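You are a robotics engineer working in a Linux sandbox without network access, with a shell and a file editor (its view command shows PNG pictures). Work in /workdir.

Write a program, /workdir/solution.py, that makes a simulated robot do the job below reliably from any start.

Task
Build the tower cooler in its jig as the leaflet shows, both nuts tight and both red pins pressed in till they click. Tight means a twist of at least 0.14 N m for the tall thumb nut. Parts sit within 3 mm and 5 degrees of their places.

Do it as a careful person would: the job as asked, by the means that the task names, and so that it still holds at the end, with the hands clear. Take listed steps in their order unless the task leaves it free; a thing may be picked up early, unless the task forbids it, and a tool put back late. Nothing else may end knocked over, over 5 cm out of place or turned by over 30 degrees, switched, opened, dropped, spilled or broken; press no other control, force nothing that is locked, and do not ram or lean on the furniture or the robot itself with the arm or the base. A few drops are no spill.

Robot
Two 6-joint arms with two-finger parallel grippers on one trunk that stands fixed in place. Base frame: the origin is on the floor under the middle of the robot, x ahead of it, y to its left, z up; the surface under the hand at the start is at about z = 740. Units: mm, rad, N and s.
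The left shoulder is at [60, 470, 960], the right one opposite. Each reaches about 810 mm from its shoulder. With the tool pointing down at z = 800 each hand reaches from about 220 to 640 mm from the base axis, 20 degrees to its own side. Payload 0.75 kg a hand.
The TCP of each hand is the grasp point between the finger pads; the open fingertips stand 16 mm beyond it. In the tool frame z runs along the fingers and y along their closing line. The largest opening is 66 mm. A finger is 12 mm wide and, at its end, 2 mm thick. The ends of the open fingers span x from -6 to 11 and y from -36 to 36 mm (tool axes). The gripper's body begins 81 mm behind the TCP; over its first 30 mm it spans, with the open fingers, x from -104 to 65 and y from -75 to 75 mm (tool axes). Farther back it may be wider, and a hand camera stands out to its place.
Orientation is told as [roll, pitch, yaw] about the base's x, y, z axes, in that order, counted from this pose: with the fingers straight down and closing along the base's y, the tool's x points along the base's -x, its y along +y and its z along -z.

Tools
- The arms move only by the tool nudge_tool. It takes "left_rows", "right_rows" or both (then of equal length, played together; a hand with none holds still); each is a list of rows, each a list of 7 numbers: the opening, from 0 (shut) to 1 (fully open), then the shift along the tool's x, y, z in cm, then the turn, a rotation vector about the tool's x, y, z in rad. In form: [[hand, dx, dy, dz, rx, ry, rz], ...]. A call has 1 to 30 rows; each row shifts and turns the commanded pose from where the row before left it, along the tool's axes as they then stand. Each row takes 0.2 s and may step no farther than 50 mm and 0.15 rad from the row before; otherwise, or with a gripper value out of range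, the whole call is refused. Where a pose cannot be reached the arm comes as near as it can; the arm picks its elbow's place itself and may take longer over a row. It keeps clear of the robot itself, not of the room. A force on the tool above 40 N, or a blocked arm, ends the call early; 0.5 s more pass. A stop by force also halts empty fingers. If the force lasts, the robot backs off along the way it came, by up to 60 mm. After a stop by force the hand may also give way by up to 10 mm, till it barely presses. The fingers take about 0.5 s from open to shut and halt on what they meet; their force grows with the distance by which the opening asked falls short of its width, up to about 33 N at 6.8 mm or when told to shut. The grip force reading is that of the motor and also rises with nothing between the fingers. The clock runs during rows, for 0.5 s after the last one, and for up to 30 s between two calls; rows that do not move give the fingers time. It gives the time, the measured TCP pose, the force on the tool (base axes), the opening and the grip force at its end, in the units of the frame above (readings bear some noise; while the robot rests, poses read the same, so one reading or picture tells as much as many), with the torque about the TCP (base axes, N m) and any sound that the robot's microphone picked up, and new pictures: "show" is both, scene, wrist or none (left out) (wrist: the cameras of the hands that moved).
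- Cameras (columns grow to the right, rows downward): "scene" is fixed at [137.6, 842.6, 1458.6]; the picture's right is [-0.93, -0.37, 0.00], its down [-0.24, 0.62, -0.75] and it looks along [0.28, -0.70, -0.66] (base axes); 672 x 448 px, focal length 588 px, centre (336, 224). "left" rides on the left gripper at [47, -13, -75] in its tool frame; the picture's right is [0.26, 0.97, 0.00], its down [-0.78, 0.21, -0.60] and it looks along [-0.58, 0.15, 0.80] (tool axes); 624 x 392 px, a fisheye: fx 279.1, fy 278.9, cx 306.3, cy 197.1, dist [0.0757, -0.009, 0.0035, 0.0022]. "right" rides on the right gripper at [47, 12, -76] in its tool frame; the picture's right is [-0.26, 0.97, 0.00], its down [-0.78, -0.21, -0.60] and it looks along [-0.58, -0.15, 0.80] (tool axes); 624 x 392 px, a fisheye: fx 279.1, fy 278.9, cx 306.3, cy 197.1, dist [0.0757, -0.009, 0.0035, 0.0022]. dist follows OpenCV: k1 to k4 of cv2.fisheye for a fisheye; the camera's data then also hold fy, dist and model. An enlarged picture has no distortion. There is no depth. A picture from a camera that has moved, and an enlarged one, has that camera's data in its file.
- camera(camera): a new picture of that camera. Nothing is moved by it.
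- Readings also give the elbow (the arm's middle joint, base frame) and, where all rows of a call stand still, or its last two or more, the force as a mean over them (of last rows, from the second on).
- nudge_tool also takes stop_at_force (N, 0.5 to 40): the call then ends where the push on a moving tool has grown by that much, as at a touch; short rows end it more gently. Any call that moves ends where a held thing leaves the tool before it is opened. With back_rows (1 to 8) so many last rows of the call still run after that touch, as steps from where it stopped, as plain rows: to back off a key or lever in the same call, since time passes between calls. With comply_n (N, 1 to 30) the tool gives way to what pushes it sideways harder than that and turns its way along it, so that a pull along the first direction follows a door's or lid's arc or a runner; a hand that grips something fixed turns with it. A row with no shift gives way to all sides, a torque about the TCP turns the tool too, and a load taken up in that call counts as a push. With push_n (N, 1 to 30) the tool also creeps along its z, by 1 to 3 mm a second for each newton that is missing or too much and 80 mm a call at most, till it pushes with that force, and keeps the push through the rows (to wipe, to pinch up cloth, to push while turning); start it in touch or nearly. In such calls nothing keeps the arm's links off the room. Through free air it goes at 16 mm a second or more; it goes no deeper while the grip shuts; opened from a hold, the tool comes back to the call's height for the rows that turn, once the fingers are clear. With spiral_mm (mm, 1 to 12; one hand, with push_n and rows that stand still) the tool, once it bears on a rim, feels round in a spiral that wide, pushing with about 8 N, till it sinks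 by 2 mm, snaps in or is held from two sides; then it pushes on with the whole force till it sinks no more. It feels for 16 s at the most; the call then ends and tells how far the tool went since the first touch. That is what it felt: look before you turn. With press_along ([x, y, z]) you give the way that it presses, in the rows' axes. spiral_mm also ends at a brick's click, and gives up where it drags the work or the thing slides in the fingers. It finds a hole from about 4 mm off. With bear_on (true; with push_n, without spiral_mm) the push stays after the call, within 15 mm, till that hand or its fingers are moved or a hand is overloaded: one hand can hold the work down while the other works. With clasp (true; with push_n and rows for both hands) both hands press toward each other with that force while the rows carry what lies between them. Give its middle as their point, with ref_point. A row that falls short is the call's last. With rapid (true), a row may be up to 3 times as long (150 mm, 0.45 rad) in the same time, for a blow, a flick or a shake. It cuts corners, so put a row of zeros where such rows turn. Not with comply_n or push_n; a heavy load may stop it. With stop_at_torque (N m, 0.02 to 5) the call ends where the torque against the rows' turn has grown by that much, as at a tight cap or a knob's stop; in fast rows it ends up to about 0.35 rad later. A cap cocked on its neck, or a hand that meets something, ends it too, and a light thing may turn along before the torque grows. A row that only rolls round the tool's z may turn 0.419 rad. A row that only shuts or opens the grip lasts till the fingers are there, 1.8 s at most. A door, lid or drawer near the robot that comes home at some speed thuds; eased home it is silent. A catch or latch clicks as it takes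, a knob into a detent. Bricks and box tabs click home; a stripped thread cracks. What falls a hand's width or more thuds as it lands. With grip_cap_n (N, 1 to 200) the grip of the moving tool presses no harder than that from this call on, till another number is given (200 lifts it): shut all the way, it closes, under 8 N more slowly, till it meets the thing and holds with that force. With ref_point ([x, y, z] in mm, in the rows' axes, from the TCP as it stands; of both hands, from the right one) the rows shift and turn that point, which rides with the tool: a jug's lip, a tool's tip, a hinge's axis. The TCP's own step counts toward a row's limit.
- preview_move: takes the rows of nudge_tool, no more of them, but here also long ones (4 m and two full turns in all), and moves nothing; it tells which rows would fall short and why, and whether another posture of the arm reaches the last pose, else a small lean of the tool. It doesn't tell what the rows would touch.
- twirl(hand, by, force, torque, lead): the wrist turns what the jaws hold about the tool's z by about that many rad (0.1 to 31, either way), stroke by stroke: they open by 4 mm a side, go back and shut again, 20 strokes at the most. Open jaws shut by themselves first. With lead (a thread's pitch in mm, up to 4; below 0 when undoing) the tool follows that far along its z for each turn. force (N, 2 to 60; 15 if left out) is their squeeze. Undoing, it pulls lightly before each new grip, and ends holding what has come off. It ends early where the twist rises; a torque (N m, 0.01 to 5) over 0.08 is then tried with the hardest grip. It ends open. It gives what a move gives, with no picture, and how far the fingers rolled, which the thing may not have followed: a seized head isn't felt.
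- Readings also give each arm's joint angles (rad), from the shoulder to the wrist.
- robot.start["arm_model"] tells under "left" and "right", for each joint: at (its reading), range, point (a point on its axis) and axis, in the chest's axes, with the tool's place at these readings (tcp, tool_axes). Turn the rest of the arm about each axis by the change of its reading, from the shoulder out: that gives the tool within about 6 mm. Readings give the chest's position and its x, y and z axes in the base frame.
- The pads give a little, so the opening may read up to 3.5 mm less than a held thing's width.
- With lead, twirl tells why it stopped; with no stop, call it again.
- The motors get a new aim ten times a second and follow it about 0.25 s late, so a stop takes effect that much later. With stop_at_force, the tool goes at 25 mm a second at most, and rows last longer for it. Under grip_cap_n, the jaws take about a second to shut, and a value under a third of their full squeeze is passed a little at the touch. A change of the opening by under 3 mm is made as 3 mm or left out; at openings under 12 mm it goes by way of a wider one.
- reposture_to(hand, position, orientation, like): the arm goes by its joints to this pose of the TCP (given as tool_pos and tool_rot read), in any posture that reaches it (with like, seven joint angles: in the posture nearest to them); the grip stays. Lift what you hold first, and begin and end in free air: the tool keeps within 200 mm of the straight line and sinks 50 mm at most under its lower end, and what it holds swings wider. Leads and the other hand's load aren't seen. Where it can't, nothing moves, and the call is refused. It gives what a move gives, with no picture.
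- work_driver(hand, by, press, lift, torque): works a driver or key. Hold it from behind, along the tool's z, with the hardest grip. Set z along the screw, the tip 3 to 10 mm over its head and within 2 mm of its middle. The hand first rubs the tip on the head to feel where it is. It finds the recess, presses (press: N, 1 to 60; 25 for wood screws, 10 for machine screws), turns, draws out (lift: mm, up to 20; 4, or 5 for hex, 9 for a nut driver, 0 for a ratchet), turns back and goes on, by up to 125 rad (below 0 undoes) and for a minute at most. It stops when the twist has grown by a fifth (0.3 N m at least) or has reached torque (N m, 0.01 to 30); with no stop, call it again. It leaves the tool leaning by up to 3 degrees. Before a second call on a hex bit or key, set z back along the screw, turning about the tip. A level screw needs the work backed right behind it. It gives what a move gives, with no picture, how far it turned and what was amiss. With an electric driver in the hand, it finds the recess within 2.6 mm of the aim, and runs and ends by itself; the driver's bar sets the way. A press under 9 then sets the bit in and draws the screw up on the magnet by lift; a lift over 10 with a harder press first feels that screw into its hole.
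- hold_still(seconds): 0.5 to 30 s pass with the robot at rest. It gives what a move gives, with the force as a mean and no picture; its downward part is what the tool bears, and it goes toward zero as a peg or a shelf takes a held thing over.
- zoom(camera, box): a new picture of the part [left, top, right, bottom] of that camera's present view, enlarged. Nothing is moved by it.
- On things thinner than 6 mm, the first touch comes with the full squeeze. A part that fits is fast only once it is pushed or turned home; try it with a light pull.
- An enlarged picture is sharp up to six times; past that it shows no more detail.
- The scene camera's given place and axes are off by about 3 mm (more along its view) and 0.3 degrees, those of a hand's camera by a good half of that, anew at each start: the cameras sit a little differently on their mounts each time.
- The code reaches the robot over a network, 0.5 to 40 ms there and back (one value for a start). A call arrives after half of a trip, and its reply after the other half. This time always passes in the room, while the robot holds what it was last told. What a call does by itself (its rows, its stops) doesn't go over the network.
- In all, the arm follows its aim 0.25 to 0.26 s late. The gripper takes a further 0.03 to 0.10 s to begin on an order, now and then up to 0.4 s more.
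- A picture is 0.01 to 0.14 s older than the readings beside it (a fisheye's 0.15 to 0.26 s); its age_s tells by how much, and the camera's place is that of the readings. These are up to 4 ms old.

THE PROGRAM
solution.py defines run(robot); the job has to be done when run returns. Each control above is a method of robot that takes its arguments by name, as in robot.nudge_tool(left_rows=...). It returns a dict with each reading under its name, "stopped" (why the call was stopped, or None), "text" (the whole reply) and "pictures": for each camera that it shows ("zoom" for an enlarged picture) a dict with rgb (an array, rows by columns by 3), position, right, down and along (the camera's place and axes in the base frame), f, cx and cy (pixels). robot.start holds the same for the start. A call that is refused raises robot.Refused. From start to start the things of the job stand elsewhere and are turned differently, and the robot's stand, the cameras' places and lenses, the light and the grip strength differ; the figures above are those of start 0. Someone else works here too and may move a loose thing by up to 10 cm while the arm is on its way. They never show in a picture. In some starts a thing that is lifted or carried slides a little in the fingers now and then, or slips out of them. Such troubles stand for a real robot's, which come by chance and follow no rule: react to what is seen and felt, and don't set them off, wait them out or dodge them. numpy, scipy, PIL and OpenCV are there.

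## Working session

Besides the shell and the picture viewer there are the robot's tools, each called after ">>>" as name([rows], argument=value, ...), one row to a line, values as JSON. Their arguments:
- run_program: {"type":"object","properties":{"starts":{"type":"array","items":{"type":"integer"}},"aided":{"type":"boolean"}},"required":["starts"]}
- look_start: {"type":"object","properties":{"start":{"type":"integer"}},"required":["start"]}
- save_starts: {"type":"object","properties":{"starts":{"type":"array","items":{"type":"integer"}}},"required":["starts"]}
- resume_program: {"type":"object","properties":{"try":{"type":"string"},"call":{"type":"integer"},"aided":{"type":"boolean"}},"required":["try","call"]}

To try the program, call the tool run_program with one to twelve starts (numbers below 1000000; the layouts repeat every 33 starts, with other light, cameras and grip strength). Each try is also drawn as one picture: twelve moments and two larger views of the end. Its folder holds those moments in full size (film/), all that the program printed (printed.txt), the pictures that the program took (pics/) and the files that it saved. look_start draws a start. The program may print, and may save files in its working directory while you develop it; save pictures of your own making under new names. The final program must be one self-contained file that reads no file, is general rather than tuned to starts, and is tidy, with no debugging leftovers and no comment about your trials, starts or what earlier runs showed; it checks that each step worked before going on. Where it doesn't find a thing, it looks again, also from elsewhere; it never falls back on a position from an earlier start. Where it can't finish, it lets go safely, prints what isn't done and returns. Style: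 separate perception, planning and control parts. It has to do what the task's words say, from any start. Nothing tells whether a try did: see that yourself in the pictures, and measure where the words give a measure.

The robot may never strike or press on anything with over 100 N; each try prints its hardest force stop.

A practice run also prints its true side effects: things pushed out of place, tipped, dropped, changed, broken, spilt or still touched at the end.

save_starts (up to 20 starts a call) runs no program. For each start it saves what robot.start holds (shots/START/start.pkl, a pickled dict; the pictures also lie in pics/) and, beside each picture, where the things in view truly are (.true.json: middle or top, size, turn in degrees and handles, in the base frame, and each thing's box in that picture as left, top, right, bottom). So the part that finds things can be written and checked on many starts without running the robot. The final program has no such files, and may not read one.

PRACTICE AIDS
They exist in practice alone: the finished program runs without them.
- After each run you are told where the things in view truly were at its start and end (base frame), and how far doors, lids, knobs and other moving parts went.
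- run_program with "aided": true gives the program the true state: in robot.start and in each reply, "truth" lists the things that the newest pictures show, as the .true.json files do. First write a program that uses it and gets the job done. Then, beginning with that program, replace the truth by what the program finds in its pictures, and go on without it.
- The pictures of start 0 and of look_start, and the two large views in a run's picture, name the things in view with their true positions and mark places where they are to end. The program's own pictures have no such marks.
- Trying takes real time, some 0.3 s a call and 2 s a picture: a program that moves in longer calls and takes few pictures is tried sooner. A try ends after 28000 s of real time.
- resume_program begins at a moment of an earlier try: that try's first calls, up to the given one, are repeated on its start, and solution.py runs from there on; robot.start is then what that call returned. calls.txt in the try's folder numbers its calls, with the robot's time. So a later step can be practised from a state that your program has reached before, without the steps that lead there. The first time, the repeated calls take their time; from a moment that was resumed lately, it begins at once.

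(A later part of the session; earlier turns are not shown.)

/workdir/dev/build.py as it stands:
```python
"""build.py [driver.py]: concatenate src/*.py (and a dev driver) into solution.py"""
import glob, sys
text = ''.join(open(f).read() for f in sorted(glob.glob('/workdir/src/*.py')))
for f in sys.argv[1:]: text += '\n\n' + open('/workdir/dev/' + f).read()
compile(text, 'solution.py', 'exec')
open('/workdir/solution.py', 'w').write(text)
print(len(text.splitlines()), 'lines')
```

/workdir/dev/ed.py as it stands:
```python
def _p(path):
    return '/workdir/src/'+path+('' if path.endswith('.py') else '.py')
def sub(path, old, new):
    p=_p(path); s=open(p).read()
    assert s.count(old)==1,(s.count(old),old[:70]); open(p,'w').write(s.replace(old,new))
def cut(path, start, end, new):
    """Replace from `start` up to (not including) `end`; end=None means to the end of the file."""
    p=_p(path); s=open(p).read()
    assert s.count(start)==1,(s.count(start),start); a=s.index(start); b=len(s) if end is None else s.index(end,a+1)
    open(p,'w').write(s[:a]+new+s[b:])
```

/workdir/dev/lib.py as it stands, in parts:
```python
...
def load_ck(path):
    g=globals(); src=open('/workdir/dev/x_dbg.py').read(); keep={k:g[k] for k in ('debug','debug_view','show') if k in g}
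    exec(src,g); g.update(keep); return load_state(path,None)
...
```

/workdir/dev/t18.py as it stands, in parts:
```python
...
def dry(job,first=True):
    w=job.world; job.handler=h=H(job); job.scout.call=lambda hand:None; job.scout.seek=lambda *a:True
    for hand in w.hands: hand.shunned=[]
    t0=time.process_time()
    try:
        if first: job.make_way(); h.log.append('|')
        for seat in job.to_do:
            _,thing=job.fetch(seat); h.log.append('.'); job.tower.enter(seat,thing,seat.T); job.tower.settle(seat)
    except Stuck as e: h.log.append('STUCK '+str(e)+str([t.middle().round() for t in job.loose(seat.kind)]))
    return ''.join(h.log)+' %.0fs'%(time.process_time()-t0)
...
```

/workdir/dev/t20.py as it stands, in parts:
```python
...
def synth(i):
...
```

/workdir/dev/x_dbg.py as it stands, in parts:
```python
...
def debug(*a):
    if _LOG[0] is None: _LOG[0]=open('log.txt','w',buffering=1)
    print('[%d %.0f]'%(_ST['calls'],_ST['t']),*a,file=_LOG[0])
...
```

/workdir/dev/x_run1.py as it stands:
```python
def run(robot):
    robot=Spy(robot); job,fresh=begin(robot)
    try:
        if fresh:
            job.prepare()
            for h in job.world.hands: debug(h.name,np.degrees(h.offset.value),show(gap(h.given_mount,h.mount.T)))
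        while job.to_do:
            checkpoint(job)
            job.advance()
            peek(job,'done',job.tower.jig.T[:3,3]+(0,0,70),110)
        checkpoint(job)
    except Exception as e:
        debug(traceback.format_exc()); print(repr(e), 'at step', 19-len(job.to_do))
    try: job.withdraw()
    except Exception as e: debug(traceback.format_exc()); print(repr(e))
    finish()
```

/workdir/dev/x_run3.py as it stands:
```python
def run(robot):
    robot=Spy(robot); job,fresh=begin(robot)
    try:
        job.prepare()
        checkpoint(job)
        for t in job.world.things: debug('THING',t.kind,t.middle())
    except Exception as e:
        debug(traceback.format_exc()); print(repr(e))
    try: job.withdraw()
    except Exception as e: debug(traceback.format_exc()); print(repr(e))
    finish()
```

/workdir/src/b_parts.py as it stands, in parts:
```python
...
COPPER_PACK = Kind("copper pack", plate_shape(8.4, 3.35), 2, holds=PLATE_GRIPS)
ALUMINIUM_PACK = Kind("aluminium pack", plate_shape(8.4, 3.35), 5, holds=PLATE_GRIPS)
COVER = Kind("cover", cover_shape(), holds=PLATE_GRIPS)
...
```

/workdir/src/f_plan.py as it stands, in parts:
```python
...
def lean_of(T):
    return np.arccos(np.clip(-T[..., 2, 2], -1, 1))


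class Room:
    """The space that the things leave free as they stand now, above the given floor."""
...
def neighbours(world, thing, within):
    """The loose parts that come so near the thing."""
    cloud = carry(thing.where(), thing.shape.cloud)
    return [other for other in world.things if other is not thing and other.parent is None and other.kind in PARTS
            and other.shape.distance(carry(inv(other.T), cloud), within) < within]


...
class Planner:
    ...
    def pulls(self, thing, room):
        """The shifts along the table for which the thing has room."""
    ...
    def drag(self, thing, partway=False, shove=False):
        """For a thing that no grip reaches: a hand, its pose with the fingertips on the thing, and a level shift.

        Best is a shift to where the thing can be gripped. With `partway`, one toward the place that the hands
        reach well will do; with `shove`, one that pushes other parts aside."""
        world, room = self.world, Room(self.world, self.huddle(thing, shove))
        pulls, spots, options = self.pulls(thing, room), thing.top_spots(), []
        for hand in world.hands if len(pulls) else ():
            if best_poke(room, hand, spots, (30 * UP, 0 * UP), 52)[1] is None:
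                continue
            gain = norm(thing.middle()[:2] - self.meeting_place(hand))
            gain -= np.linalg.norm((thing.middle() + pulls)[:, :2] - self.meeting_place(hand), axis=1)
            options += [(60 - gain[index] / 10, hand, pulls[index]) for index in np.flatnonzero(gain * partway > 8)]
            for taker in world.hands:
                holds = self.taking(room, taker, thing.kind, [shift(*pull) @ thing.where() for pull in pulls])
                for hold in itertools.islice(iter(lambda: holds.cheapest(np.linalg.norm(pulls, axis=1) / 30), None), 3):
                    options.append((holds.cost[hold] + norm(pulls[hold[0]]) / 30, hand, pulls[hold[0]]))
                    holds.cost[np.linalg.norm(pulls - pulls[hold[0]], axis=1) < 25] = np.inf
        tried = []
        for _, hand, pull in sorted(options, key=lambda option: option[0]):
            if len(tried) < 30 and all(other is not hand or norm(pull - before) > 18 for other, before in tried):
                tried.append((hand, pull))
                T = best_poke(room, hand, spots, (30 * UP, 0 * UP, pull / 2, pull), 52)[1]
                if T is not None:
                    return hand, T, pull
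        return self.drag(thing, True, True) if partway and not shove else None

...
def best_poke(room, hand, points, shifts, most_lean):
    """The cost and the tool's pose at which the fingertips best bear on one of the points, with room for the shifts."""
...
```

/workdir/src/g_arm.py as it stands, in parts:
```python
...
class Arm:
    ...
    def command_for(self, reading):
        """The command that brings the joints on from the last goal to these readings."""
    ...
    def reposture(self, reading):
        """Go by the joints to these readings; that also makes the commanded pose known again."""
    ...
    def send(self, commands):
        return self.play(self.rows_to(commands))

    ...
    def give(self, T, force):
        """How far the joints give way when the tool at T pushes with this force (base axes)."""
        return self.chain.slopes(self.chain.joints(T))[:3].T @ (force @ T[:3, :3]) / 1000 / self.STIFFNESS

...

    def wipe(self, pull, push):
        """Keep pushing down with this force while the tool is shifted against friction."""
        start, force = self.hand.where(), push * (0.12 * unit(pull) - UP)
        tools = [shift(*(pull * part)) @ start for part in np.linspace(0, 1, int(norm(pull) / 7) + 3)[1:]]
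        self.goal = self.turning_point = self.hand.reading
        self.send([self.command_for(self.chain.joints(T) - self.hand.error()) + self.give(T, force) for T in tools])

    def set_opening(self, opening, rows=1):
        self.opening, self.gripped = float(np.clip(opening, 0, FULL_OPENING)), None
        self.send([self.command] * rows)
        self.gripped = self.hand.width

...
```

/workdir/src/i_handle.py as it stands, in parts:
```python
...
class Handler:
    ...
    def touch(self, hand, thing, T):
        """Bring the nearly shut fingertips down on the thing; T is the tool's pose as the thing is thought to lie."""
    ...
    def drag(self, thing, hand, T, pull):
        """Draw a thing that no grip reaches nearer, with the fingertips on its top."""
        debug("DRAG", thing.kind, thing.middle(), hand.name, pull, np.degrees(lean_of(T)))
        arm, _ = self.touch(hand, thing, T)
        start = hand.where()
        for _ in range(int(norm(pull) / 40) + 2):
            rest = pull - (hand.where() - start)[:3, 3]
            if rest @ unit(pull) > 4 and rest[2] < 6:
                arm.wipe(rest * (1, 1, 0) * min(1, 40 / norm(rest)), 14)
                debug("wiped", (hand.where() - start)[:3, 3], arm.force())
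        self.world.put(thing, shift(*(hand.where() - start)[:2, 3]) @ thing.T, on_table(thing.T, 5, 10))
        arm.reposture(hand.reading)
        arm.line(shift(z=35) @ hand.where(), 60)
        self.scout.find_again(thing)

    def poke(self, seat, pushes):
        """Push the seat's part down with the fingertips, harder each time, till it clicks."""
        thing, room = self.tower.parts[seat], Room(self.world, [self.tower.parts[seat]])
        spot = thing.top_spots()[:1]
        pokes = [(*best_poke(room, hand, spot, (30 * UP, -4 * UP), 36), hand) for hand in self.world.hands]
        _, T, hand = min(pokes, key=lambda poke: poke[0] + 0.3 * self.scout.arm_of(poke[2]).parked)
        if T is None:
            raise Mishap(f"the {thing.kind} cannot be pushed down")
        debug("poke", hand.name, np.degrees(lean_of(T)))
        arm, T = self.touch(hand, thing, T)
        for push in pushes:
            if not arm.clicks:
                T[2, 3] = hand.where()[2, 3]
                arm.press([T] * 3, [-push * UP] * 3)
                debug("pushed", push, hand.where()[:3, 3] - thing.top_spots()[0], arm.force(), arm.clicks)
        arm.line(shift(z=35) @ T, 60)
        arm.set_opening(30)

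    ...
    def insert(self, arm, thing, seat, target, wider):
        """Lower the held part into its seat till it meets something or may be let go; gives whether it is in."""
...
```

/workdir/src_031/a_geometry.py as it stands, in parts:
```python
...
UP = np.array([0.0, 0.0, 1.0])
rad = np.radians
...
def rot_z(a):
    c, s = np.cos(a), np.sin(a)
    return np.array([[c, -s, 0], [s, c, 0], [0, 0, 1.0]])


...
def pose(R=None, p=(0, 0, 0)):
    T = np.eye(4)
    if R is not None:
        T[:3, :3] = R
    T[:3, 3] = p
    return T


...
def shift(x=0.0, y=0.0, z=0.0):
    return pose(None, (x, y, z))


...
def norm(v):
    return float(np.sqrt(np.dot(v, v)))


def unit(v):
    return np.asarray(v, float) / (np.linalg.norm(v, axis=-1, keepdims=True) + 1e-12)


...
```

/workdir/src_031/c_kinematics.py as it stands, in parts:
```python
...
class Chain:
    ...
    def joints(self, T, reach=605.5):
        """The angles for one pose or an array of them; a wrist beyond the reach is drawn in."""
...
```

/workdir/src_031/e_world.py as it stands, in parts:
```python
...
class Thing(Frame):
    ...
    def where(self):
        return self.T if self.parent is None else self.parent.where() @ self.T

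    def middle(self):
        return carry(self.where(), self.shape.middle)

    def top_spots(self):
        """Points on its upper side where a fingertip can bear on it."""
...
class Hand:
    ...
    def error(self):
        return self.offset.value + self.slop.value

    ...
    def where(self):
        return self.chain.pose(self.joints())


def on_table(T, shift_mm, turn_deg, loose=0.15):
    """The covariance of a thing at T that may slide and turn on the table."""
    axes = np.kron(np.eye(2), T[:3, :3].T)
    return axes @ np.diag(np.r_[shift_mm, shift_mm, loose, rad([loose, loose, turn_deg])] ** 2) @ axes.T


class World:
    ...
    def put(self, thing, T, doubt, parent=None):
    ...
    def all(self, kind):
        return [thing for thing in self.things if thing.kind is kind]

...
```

```bash
cd /workdir; for s in 8 41 74 107; do echo == $s; grep "DRAG\|wiped\|TROUBLE\|examined\|MOVE\|gone\|EXTRA" runs/033_start$s/log.txt | cut -c1-190; done
```

```text
== 8
[38 61] DRAG copper pack [ 681.77 -119.74  744.21] right [-75.  129.9   0. ] 40.00000000000001
[47 86] wiped [-25.09  36.89   0.06] [4.  0.3 1.1]
[48 88] wiped [-45.13  69.24  -0.47] [-4.1 -6.4 10.5]
[49 90] wiped [-64.81 103.21  -0.38] [-5.4 -7.2 12. ]
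[50 92] wiped [-78.31 126.85  -0.34] [-3.4 -7.8 10.1]
[59 108] examined [602.84   6.24 752.25] [(copper pack, np.float64(1.56), array([604.26,   7.42, 744.2 ]), array([-0., -0.,  1.]))]
[59 108] MOVE cover [629.46 107.3  747.98] left relay 6.9 [340.  50. 740.] lean 42.0 42.0
[80 148] DRAG copper pack [604.08   7.71 744.2 ] left [  0. 110.   0.] 40.00000000000001
[89 160] wiped [-1.07 44.13  0.4 ] [ 4.3 -4.2  2.9]
[90 162] wiped [-1.28 87.12  0.69] [ 4.1 -4.1  1.1]
[91 163] wiped [ -0.51 113.99   1.03] [ 4.6 -4.5  0.3]
[99 176] examined [601.62 121.42 748.  ] [(copper pack, np.float64(1.62), array([602.8 , 117.51, 744.2 ]), array([-0., -0.,  1.]))]
== 41
[38 58] DRAG copper pack [ 682.58 -122.71  744.21] right [-75.  129.9   0. ] 40.00000000000001
[49 85] wiped [-11.89  14.34   2.22] [11.6 -6.8  2.2]
[50 87] wiped [-14.01  13.47   4.11] [  3.  -17.7  15.8]
[51 89] wiped [-18.03  15.71   4.3 ] [  3.  -18.3  17.6]
[52 91] wiped [-27.84  29.26   2.26] [  2.3 -13.6  13.4]
[53 93] wiped [-48.64  64.18   0.2 ] [-2.9 -5.2  9.3]
[61 102] examined [649.65 -71.6  748.  ] [(copper pack, np.float64(1.58), array([652.74, -72.25, 744.2 ]), array([ 0., -0.,  1.]))]
[61 102] DRAG copper pack [652.12 -72.99 744.2 ] right [-42.43  42.43   0.  ] 48.0
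[71 129] wiped [-34.    29.67  -0.02] [6.  4.3 0.8]
[72 130] wiped [-44.99  39.55  -0.2 ] [-1.5 -6.4 10.3]
[80 142] examined [620.94 -46.47 752.28] [(copper pack, np.float64(1.48), array([620.31, -48.61, 744.2 ]), array([ 0., -0.,  1.]))]
[80 142] MOVE aluminium pack [548.05   7.27 744.37] left relay 5.3 [340.  45. 740.] lean 42.0 42.0
[98 178] DRAG copper pack [621.01 -48.8  744.19] right [-86.93  23.29   0.  ] 40.00000000000001
[109 195] wiped [-42.37   8.21  -0.05] [7.  4.  1.5]
[110 197] wiped [-84.18  20.     0.03] [4.6 3.9 1.3]
[118 209] examined [535.19 -27.28 758.99] [(copper pack, np.float64(1.49), array([538.  , -28.72, 744.2 ]), array([0., 0., 1.]))]
[118 209] MOVE copper pack [537.75 -28.79 744.2 ] right relay 3.7 [ 345. -345.  740.] lean 28.0 28.0
== 74
[38 58] DRAG copper pack [ 680.98 -122.33  744.21] right [-75.  129.9   0. ] 40.00000000000001
[48 84] wiped [-14.62  20.9    2.89] [ 7.3 -4.1  4. ]
[49 86] wiped [-26.12  35.53   0.83] [  2.5 -10.5  11.8]
[50 88] wiped [-46.76  67.59  -0.44] [-2.9 -5.8  9.7]
[51 90] wiped [-64.84 101.31  -0.59] [-4.1 -7.4 10.7]
[52 92] EXTRA nudge_tool {'right hand out of reach, approached as far as the arm can': 'row 6 (row 6: joint 2 at its end (1 is at the shoulder); short by 5.0 mm and 0.0 rad)'}
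[53 93] TROUBLE Mishap('the right arm was stopped: out of reach') 
[55 96] DRAG copper pack [ 681.06 -122.43  744.19] right [-75.  129.9   0. ] 40.00000000000001
[57 98] TROUBLE Misplaced('the copper pack is not where it was') 
[65 108] examined [615.51 -14.51 752.22] [(copper pack, np.float64(1.58), array([618.72, -14.09, 744.2 ]), array([-0., -0.,  1.]))]
[65 108] MOVE aluminium pack [547.85   7.19 744.26] left relay 5.5 [420. -15. 740.] lean 42.0 42.0
[68 134] TROUBLE Misplaced('the aluminium pack is not where it was') 
[76 146] examined [534.94  38.65 748.  ] [(aluminium pack, np.float64(1.58), array([537.81,  35.77, 744.2 ]), array([ 0., -0.,  1.]))]
[76 146] MOVE cover [628.77 106.44 747.9 ] left relay 6.6 [340.  45. 740.] lean 42.0 42.0
[94 182] DRAG copper pack [618.35 -12.81 744.18] left [-28.47 106.25   0.  ] 44.0
[104 194] wiped [-12.55  41.71   0.47] [ 6.1 -5.6  0.4]
[105 196] wiped [-23.87  82.31   0.67] [ 5.2 -3.9 -0.1]
[106 198] wiped [-29.87 108.81   0.97] [ 4.6 -3.6  0.4]
[114 210] examined [588.06  92.8  752.21] [(copper pack, np.float64(1.6), array([588.95,  89.25, 744.2 ]), array([ 0., -0.,  1.]))]
== 107
[38 62] DRAG copper pack [ 681.99 -121.2   744.2 ] right [-75.  129.9   0. ] 40.00000000000001
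[48 91] wiped [-27.09  41.49   3.98] [-1.9 -0.6 -1. ]
[49 93] wiped [-50.41  75.81  -0.12] [-3.8 -6.5  8.6]
[50 95] wiped [-69.32 110.86  -0.7 ] [-3.7 -7.1 10.6]
[51 96] wiped [-76.83 126.96  -0.43] [-4.6 -8.4 11. ]
[61 117] examined [613.72  -8.53 752.24] [(copper pack, np.float64(1.51), array([616.11,  -6.06, 744.2 ]), array([0., 0., 1.]))]
[61 117] MOVE aluminium pack [548.92   7.   744.31] left relay 7.7 [425. -15. 740.] lean 35.0 35.0
[80 155] DRAG copper pack [614.92  -6.26 744.18] left [-69.28  40.     0.  ] 40.00000000000001
[90 166] wiped [-38.16  21.51  -0.48] [ 6.6 -5.4  1.6]
[91 168] wiped [-72.9   40.8   -0.73] [ 5.1 -2.8  1.1]
[99 180] examined [543.17  37.93 748.  ] [(copper pack, np.float64(1.63), array([542.99,  34.29, 744.2 ]), array([0., 0., 1.]))]
```

```bash
cd /workdir/dev; python3 - <<'EOF'
import pickle,numpy as np
np.set_printoptions(precision=3,suppress=True,linewidth=220)
s=pickle.load(open('/workdir/shots/0/start.pkl','rb'))
print(str(s['arm_model']['right'])[:1200])
for n,name,cmd,goal,rd,head,trail,F,T,load in pickle.load(open(f'/workdir/runs/033_start74/arm.pkl','rb')):
    if 47<=n<=53: print(n,cmd,goal,rd)
EOF
cat t20.py | head -30
```

```text
{'at': [0.90792, 0.3084, 0.0, 1.39347, -0.00035, 1.45211, 0.90513], 'range': [[-3.05433, 3.05433], [-1.81514, 1.22173], [0.0, 0.0], [0.03491, 3.10669], [-3.05433, 3.05433], [-1.8326, 2.19911], [-3.05433, 3.05433]], 'point': [[60.0, -470.0, -48.1], [60.0, -470.0, 0.0], [60.0, -470.0, 0.0], [151.0, -353.5, 267.8], [273.0, -197.2, 241.6], [334.0, -119.1, 228.6], [333.2, -120.1, 123.8]], 'axis': [[0.0, 0.0, 1.0], [-0.7882, 0.6154, 0.0], [0.0, 0.0, 0.0], [-0.7882, 0.6154, 0.0], [0.6102, 0.7814, -0.1307], [-0.7882, 0.6154, -0.0003], [-0.0074, -0.01, -0.9999]], 'slides': [False, False, False, False, False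, False, False], 'tcp': [332.6, -121.1, 28.8], 'tool_axes': [[-1.0, -0.0019, 0.0066], [-0.002, 0.9999, -0.01], [-0.0066, -0.01, -0.9999]]}
47 [ 0.474  1.099  0.886  0.099  0.447 -2.518] [ 0.477  1.108  0.895  0.089  0.455 -2.507] [ 0.476  1.107  0.889  0.1    0.46  -2.517]
48 [ 0.556  1.058  0.907 -0.001  0.472 -2.366] [ 0.546  1.104  0.896 -0.006  0.454 -2.369] [ 0.526  1.092  0.905 -0.014  0.468 -2.398]
49 [ 0.607  1.11   0.889 -0.102  0.509 -2.254] [ 0.596  1.101  0.885 -0.112  0.483 -2.256] [ 0.565  1.098  0.889 -0.101  0.506 -2.29 ]
50 [ 0.646  1.129  0.845 -0.165  0.565 -2.166] [ 0.634  1.121  0.841 -0.18   0.541 -2.168] [ 0.631  1.113  0.853 -0.166  0.553 -2.175]
51 [ 0.71   1.172  0.752 -0.201  0.641 -2.079] [ 0.698  1.164  0.749 -0.221  0.618 -2.082] [ 0.696  1.158  0.755 -0.211  0.632 -2.082]
52 [ 0.756  1.242  0.603 -0.207  0.742 -2.037] [ 0.744  1.233  0.6   -0.23   0.721 -2.039] [ 0.734  1.203  0.654 -0.219  0.712 -2.043]
"""t20.py a b | i,j,k: dry runs on synthetic layouts"""
import sys; sys.path.insert(0,'/workdir/dev')
from t18 import *
L=pickle.load(open('/tmp/L.pkl','rb'))
if not os.path.exists('/tmp/pool.pkl'):
    pool={}
    for p in L.values():
        for t in load_ck(p).world.things:
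            if t.parent is None and t.kind in PARTS: pool.setdefault('plate' if t.kind in PLATES else 'other',[]).append(t.middle()[:2])
    pickle.dump(pool,open('/tmp/pool.pkl','wb'))
pool=pickle.load(open('/tmp/pool.pkl','rb'))
def synth(i):
    rng=np.random.default_rng(i); job=load_ck(L[i%20]); w=job.world
    parts=[t for t in w.things if t.parent is None and t.kind in PARTS]
    for t in parts: w.forget(t)
    parts=[Thing(k,pose()) for k in PARTS if k is not PIPE for _ in range(k.count)]
    for t in parts:
        kind=t.kind; room=Room(w); rest=kind.rests[0]
        for _ in range(2000):
            P=pool['plate' if kind in PLATES else 'other']; xy=P[rng.integers(len(P))]+rng.normal(0,35,2)
            R=rot_z(rng.uniform(0,7)); W=pose(R,np.r_[xy,TABLE]-R@(carry(rest,kind.shape.middle)*(1,1,0)))@rest
            if min(norm(xy-(60,470)),norm(xy-(60,-470)))<712 and xy[0]>228 and room.distance(kind.shape,W,25,40)>18 and job.scout.table.carries(carry(W,kind.shape.corners)): break
        w.put(t,W,on_table(W,1,1))
    return job
if __name__=='__main__':
    for i in (range(int(sys.argv[1]),int(sys.argv[2])) if len(sys.argv)>2 else map(int,sys.argv[1].split(','))):
        job=synth(i); print(i,job.tower.jig.T[:2,3].round(),dry(job),flush=True)
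```

```bash
cd /workdir; cat > /tmp/e.py <<'EOF'
from ed import *
cut('i_handle', "        arm, _ = self.touch(hand, thing, T)\n", "        arm.reposture(hand.reading)\n", '''        arm, T = self.touch(hand, thing, T)
        T[2, 3] = hand.where()[2, 3]
        arm.wipe(T, pull, 14)
        debug("wiped", (hand.where() - T)[:3, 3], arm.force())
        self.world.put(thing, shift(*(hand.where() - T)[:2, 3]) @ thing.T, on_table(thing.T, 5, 10))
''')
cut('g_arm', "    def wipe(self", "    def set_opening", '''    def wipe(self, start, pull, push):
        """Keep pushing down with this force while the tool is shifted against friction."""
        tools = [shift(*(pull * part)) @ start for part in np.linspace(0, 1, int(norm(pull) / 7) + 3)]
        force = push * (0.1 * unit(pull) - UP)
        self.goal = self.turning_point = self.chain.joints(start) - self.hand.error()
        self.send([self.command_for(self.chain.joints(T) - self.hand.error()) + self.give(T, force) for T in tools])

''')
sub('f_plan', """                T = best_poke(room, hand, spots, (30 * UP, 0 * UP, pull / 2, pull), 52)[1]
""", """                way = np.linspace(0 * pull, pull, int(norm(pull) / 22) + 2)
                T = best_poke(room, hand, spots, (30 * UP, *way), 52)[1]
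""")
EOF
cd dev; PYTHONPATH=. python3 /tmp/e.py; cd ..; python3 dev/build.py x_dbg.py x_run3.py; python3 dev/names.py; cd dev; time python3 t18.py 031:8:0 2>&1 | tail -3; ls /tmp/L.pkl; sed -n 1,12p lib.py
```

```text
3212 lines
once: ['__getattr__', '__repr__', 'peek', 'persistent_id', 'persistent_load', 'reducer_override']
attr? ['append', 'min']
031:8:0 |.....r...r..r.r.r.r.r....r. 18s
/tmp/L.pkl
import glob, os, pickle, sys, time
os.environ['OPENBLAS_NUM_THREADS']='1'
for _f in sorted(glob.glob('/workdir/src/*.py')): exec(compile(open(_f).read(),_f,'exec'))
np.set_printoptions(precision=2,suppress=True,linewidth=200)
def mont(ims,n,fn,scale=1):
    H=max(i.shape[0] for i in ims); W=max(i.shape[1] for i in ims)
    ims=[np.pad(i,((0,H-i.shape[0]),(0,W-i.shape[1]),(0,0))) for i in ims]
    while len(ims)%n: ims.append(ims[0]*0)
    m=np.vstack([np.hstack(ims[i:i+n]) for i in range(0,len(ims),n)])
    if scale!=1: m=cv2.resize(m,None,fx=scale,fy=scale,interpolation=cv2.INTER_AREA if scale<1 else cv2.INTER_CUBIC)
    cv2.imwrite(fn,m[...,::-1])
def gam(im,g=0.6): return (255*(im/255.)**g).astype('u1')
real	0m19.529s
user	0m19.057s
sys	0m0.256s
```

```bash
cd /workdir/dev; sed -i 's/except Stuck as e: h.log/except (Stuck,Mishap) as e: h.log/' t18.py; cat > /tmp/b.py <<'EOF'
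import sys; sys.path.insert(0,'/workdir/dev')
from t18 import *
for s in (41,):
    job=load_ck(f'/workdir/runs/033_start{s}/ck_00.pkl'); w=job.world
    for t in w.things:
        if t.kind is COPPER_PACK and t.middle()[1]<-300: W=pose(rot_z(rad(-87)),(682,-121,740)); w.put(t,W,on_table(W,1,1))
        if t.kind is ALUMINIUM_PACK and norm(t.middle()[:2]-(340,45))<20: W=pose(rot_z(rad(91)),(548,7,740)); w.put(t,W,on_table(W,1,1))
    print(dry(job))
EOF
python3 /tmp/b.py; (timeout 560 python3 t20.py 0 14 > /tmp/t20a.txt 2>&1 &) ; timeout 500 python3 t20.py 14 28 > /tmp/t20b.txt 2>&1; sleep 5; cat /tmp/t20a.txt /tmp/t20b.txt | cut -c1-250
```

```text
r|......r.....r.r.r.r....r. 10s
0 [461.  45.] |....r..r.........r.... 6s
1 [ 462. -100.] |r......r.r.g(cop 247,246 by 20,0)..........r. 19s
2 [459. -46.] |.............g(alu 614,177 by -34,19)....r.r. 14s
3 [409.  99.] |r......r............. 6s
4 [ 461. -104.] |......r............r. 9s
5 [457.  -4.] |................... 1s
6 [465.  -0.] |.....r.r.......g(alu 682,394 by -57,15)...... 51s
7 [407.   0.] |r......r..g(cop 686,405 by -38,10)........r..r. 12s
8 [ 515. -154.] |.........r.r.r.r.g(alu 680,289 by -57,15)r.....r. 11s
9 [411. -50.] |......r............. 13s
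10 [462.  -6.] g(cov 605,99 by 0,-90)|..................r. 10s
11 [454. -51.] r|r.................r.r. 14s
12 [412.  -3.] |......r........g(cov 258,479 by 17,9)....r. 11s
13 [455.   1.] |..............g(cov 687,273 by -77,20)..... 3s
14 [ 466. -103.] |r......r.......g(alu 647,163 by -77,44)r.r....r. 17s
15 [465. -46.] |.................r.r. 11s
16 [508.   3.] |......r........g(cov 647,-98 by -60,0)g(cov 593,-98 by -19,5)STUCK the cover seems to be out of reach[array([576., -94., 748.])] 27s
17 [457. 150.] |r...r...r..........r..r. 7s
18 [451.  52.] |....r..r.........r.... 8s
19 [418.  -5.] |......r............. 8s
20 [461.  45.] |......r............r. 13s
21 [ 462. -100.] g(alu 577,83 by -28,-7)rg(alu 551,76 by -25,-43)r|......r......r.r...... 15s
22 [459. -46.] |......r...........r.r. 15s
23 [409.  99.] |r......r..........r... 9s
24 [ 461. -104.] |r......r..r.....r.r...r.r. 17s
25 [457.  -4.] |......r............. 27s
26 [465.  -0.] |................... 38s
27 [407.   0.] |......r.......g(alu 671,319 by -48,12)...... 5s
```

```bash
cd /workdir/dev; sed -i "s#glob.glob('/workdir/src/\*.py')#glob.glob(os.environ.get('SRC','/workdir/src')+'/*.py')#" lib.py; SRC=/workdir/src_031 python3 t20.py 16 | cut -c1-250 & cat >> /tmp/b.py <<'EOF'
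job=load_ck(f'/workdir/runs/033_start41/ck_00.pkl')
for t in job.world.things: print(t.kind,t.middle().round())
EOF
python3 /tmp/b.py; wait
```

```text
r|......r.....r.r.r.r....r. 9s
jig [ 515. -155.  763.]
leaflet [ 840. -113.  906.]
pipe rack [ 584. -355.  758.]
heat pipe [ 547. -355.  799.]
heat pipe [ 584. -355.  799.]
heat pipe [ 621. -355.  799.]
aluminium pack [414. 143. 744.]
copper pack [361. -56. 744.]
aluminium pack [339.  44. 744.]
aluminium pack [515. 140. 744.]
base [ 432. -309.  755.]
bridge [ 328. -195.  758.]
cover [631. 106. 748.]
aluminium pack [458. 273. 744.]
aluminium pack [322. 150. 744.]
fan [ 388. -419.  781.]
pin block [ 603. -509.  748.]
fan [ 398. -602.  781.]
red pin [ 624. -214.  747.]
red pin [ 494. -456.  747.]
thumb nut [480. -33. 751.]
thumb nut [ 533. -498.  751.]
copper pack [ 348. -344.  744.]
16 [508.   3.] |......r........g(cov 647,-98 by -60,0)g(cov 593,-98 by -19,5)STUCK the cover could not be brought within reach[array([576., -94., 748.])] 24s
```

```bash
cd /workdir/dev; cat > /tmp/b.py <<'EOF'
import sys; sys.path.insert(0,'/workdir/dev')
from t20 import *
def probe(job,t):
    p=job.planner; room=Room(job.world,[t]); pulls=p.pulls(t,room); spots=t.top_spots()
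    print(t.kind,t.middle(),'pulls',len(pulls),'neigh',[(o.kind,o.middle().round()) for o in neighbours(job.world,t,40)])
    for hand in job.world.hands:
        c,T=best_poke(room,hand,spots,(30*UP,0*UP),52); print(hand.name,c,T is not None and (np.degrees(lean_of(T)),T[:3,3]))
    for a in ((),(True,)):
        t0=time.time(); r=p.drag(t,*a); print(a,r and (r[0].name,np.degrees(lean_of(r[1])),r[2]),round(time.time()-t0))
job=load_ck(f'/workdir/runs/033_start41/ck_00.pkl'); w=job.world
for t in w.things:
    if t.kind is COPPER_PACK and t.middle()[1]<-300: W=pose(rot_z(rad(-87)),(682,-121,740)); w.put(t,W,on_table(W,1,1)); c=t
    if t.kind is ALUMINIUM_PACK and norm(t.middle()[:2]-(340,45))<20: W=pose(rot_z(rad(91)),(548,7,740)); w.put(t,W,on_table(W,1,1))
print(np.degrees(np.arctan2(*load_ck('/workdir/runs/031_start41/ck_00.pkl').tower.jig.T[1::-1,0])))
probe(job,c); print(dry(job)); 
job=synth(16); probe(job,job.world.all(COVER)[0])
for t in job.world.things: print(t.kind,t.middle().round(),end='; ')
EOF
python3 /tmp/b.py
```

```text
179.80923812454606
copper pack [ 682.  -121.   744.2] pulls 84 neigh []
left inf False
right 3.2514896008805287 (np.float64(36.0), array([ 656.38, -124.96,  763.99]))
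() ('right', np.float64(36.0), array([-25.98, -15.  ,   0.  ])) 1
(True,) ('right', np.float64(36.0), array([-25.98, -15.  ,   0.  ])) 1
r|......r.....r.r.r.r....r. 11s
cover [647.17 -98.72 748.  ] pulls 48 neigh []
left inf False
right inf False
() None 1
(True,) None 2
jig [508.   3. 763.]; leaflet [805.  55. 906.]; pipe rack [ 581. -196.  758.]; heat pipe [ 544. -197.  799.]; heat pipe [ 581. -197.  799.]; heat pipe [ 618. -196.  799.]; pin block [ 603. -351.  748.]; base [ 415. -383.  755.]; bridge [ 423. -236.  758.]; thumb nut [300.   9. 751.]; thumb nut [ 309. -311.  751.]; copper pack [341. 436. 744.]; copper pack [521. 319. 744.]; aluminium pack [377. 188. 744.]; aluminium pack [506. 176. 744.]; aluminium pack [631. 256. 744.]; aluminium pack [606. 415. 744.]; aluminium pack [388. 305. 744.]; cover [647. -99. 748.]; fan [ 686. -321.  781.]; fan [ 364. -475.  781.]; red pin [ 362. -283.  747.]; red pin [428. 250. 747.]; 
```

```bash
cd /workdir/dev; cat > /tmp/b.py <<'EOF'
import sys; sys.path.insert(0,'/workdir/dev')
from t20 import *
job=load_ck(f'/workdir/runs/033_start41/ck_00.pkl'); w=job.world
for t in w.things:
    if t.kind is COPPER_PACK and t.middle()[1]<-300: W=pose(rot_z(rad(3)),(682,-121,740)); w.put(t,W,on_table(W,1,1)); c=t
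    if t.kind is ALUMINIUM_PACK and norm(t.middle()[:2]-(340,45))<20: W=pose(rot_z(rad(1)),(548,7,740)); w.put(t,W,on_table(W,1,1))
print(dry(job)); 
for n in (2,3,4):
  job=synth(16); rest=job.to_do[n:]; job.to_do=job.to_do[:n]; print(dry(job,False)); job.to_do=rest; print(dry(job))
EOF
python3 /tmp/b.py
```

```text
g(cop 682,-121 by -56,56)rg(cop 631,-70 by -44,77)g(cop 590,0 by -51,29)|......r..r...r.r.r.r....r. 15s
.. 2s
g(cov 647,-98 by -19,5)g(cov 629,-94 by -50,0)|....r........STUCK the cover seems to be out of reach[array([585., -94., 748.])] 22s
... 2s
g(cov 647,-98 by -19,5)g(cov 629,-94 by -50,0)|...r........STUCK the cover seems to be out of reach[array([585., -94., 748.])] 30s
.... 2s
g(cov 647,-98 by -60,0)g(cov 593,-98 by -19,5)|..r........STUCK the cover seems to be out of reach[array([576., -94., 748.])] 25s
```

```bash
cd /workdir; python3 dev/build.py x_dbg.py x_run1.py; python3 dev/names.py; df -h /workdir | tail -1
```

```text
3217 lines
once: ['__getattr__', '__repr__', 'persistent_id', 'persistent_load', 'reducer_override']
attr? ['append', 'min']
/dev/vda        252G   13G   69G  16% /
```

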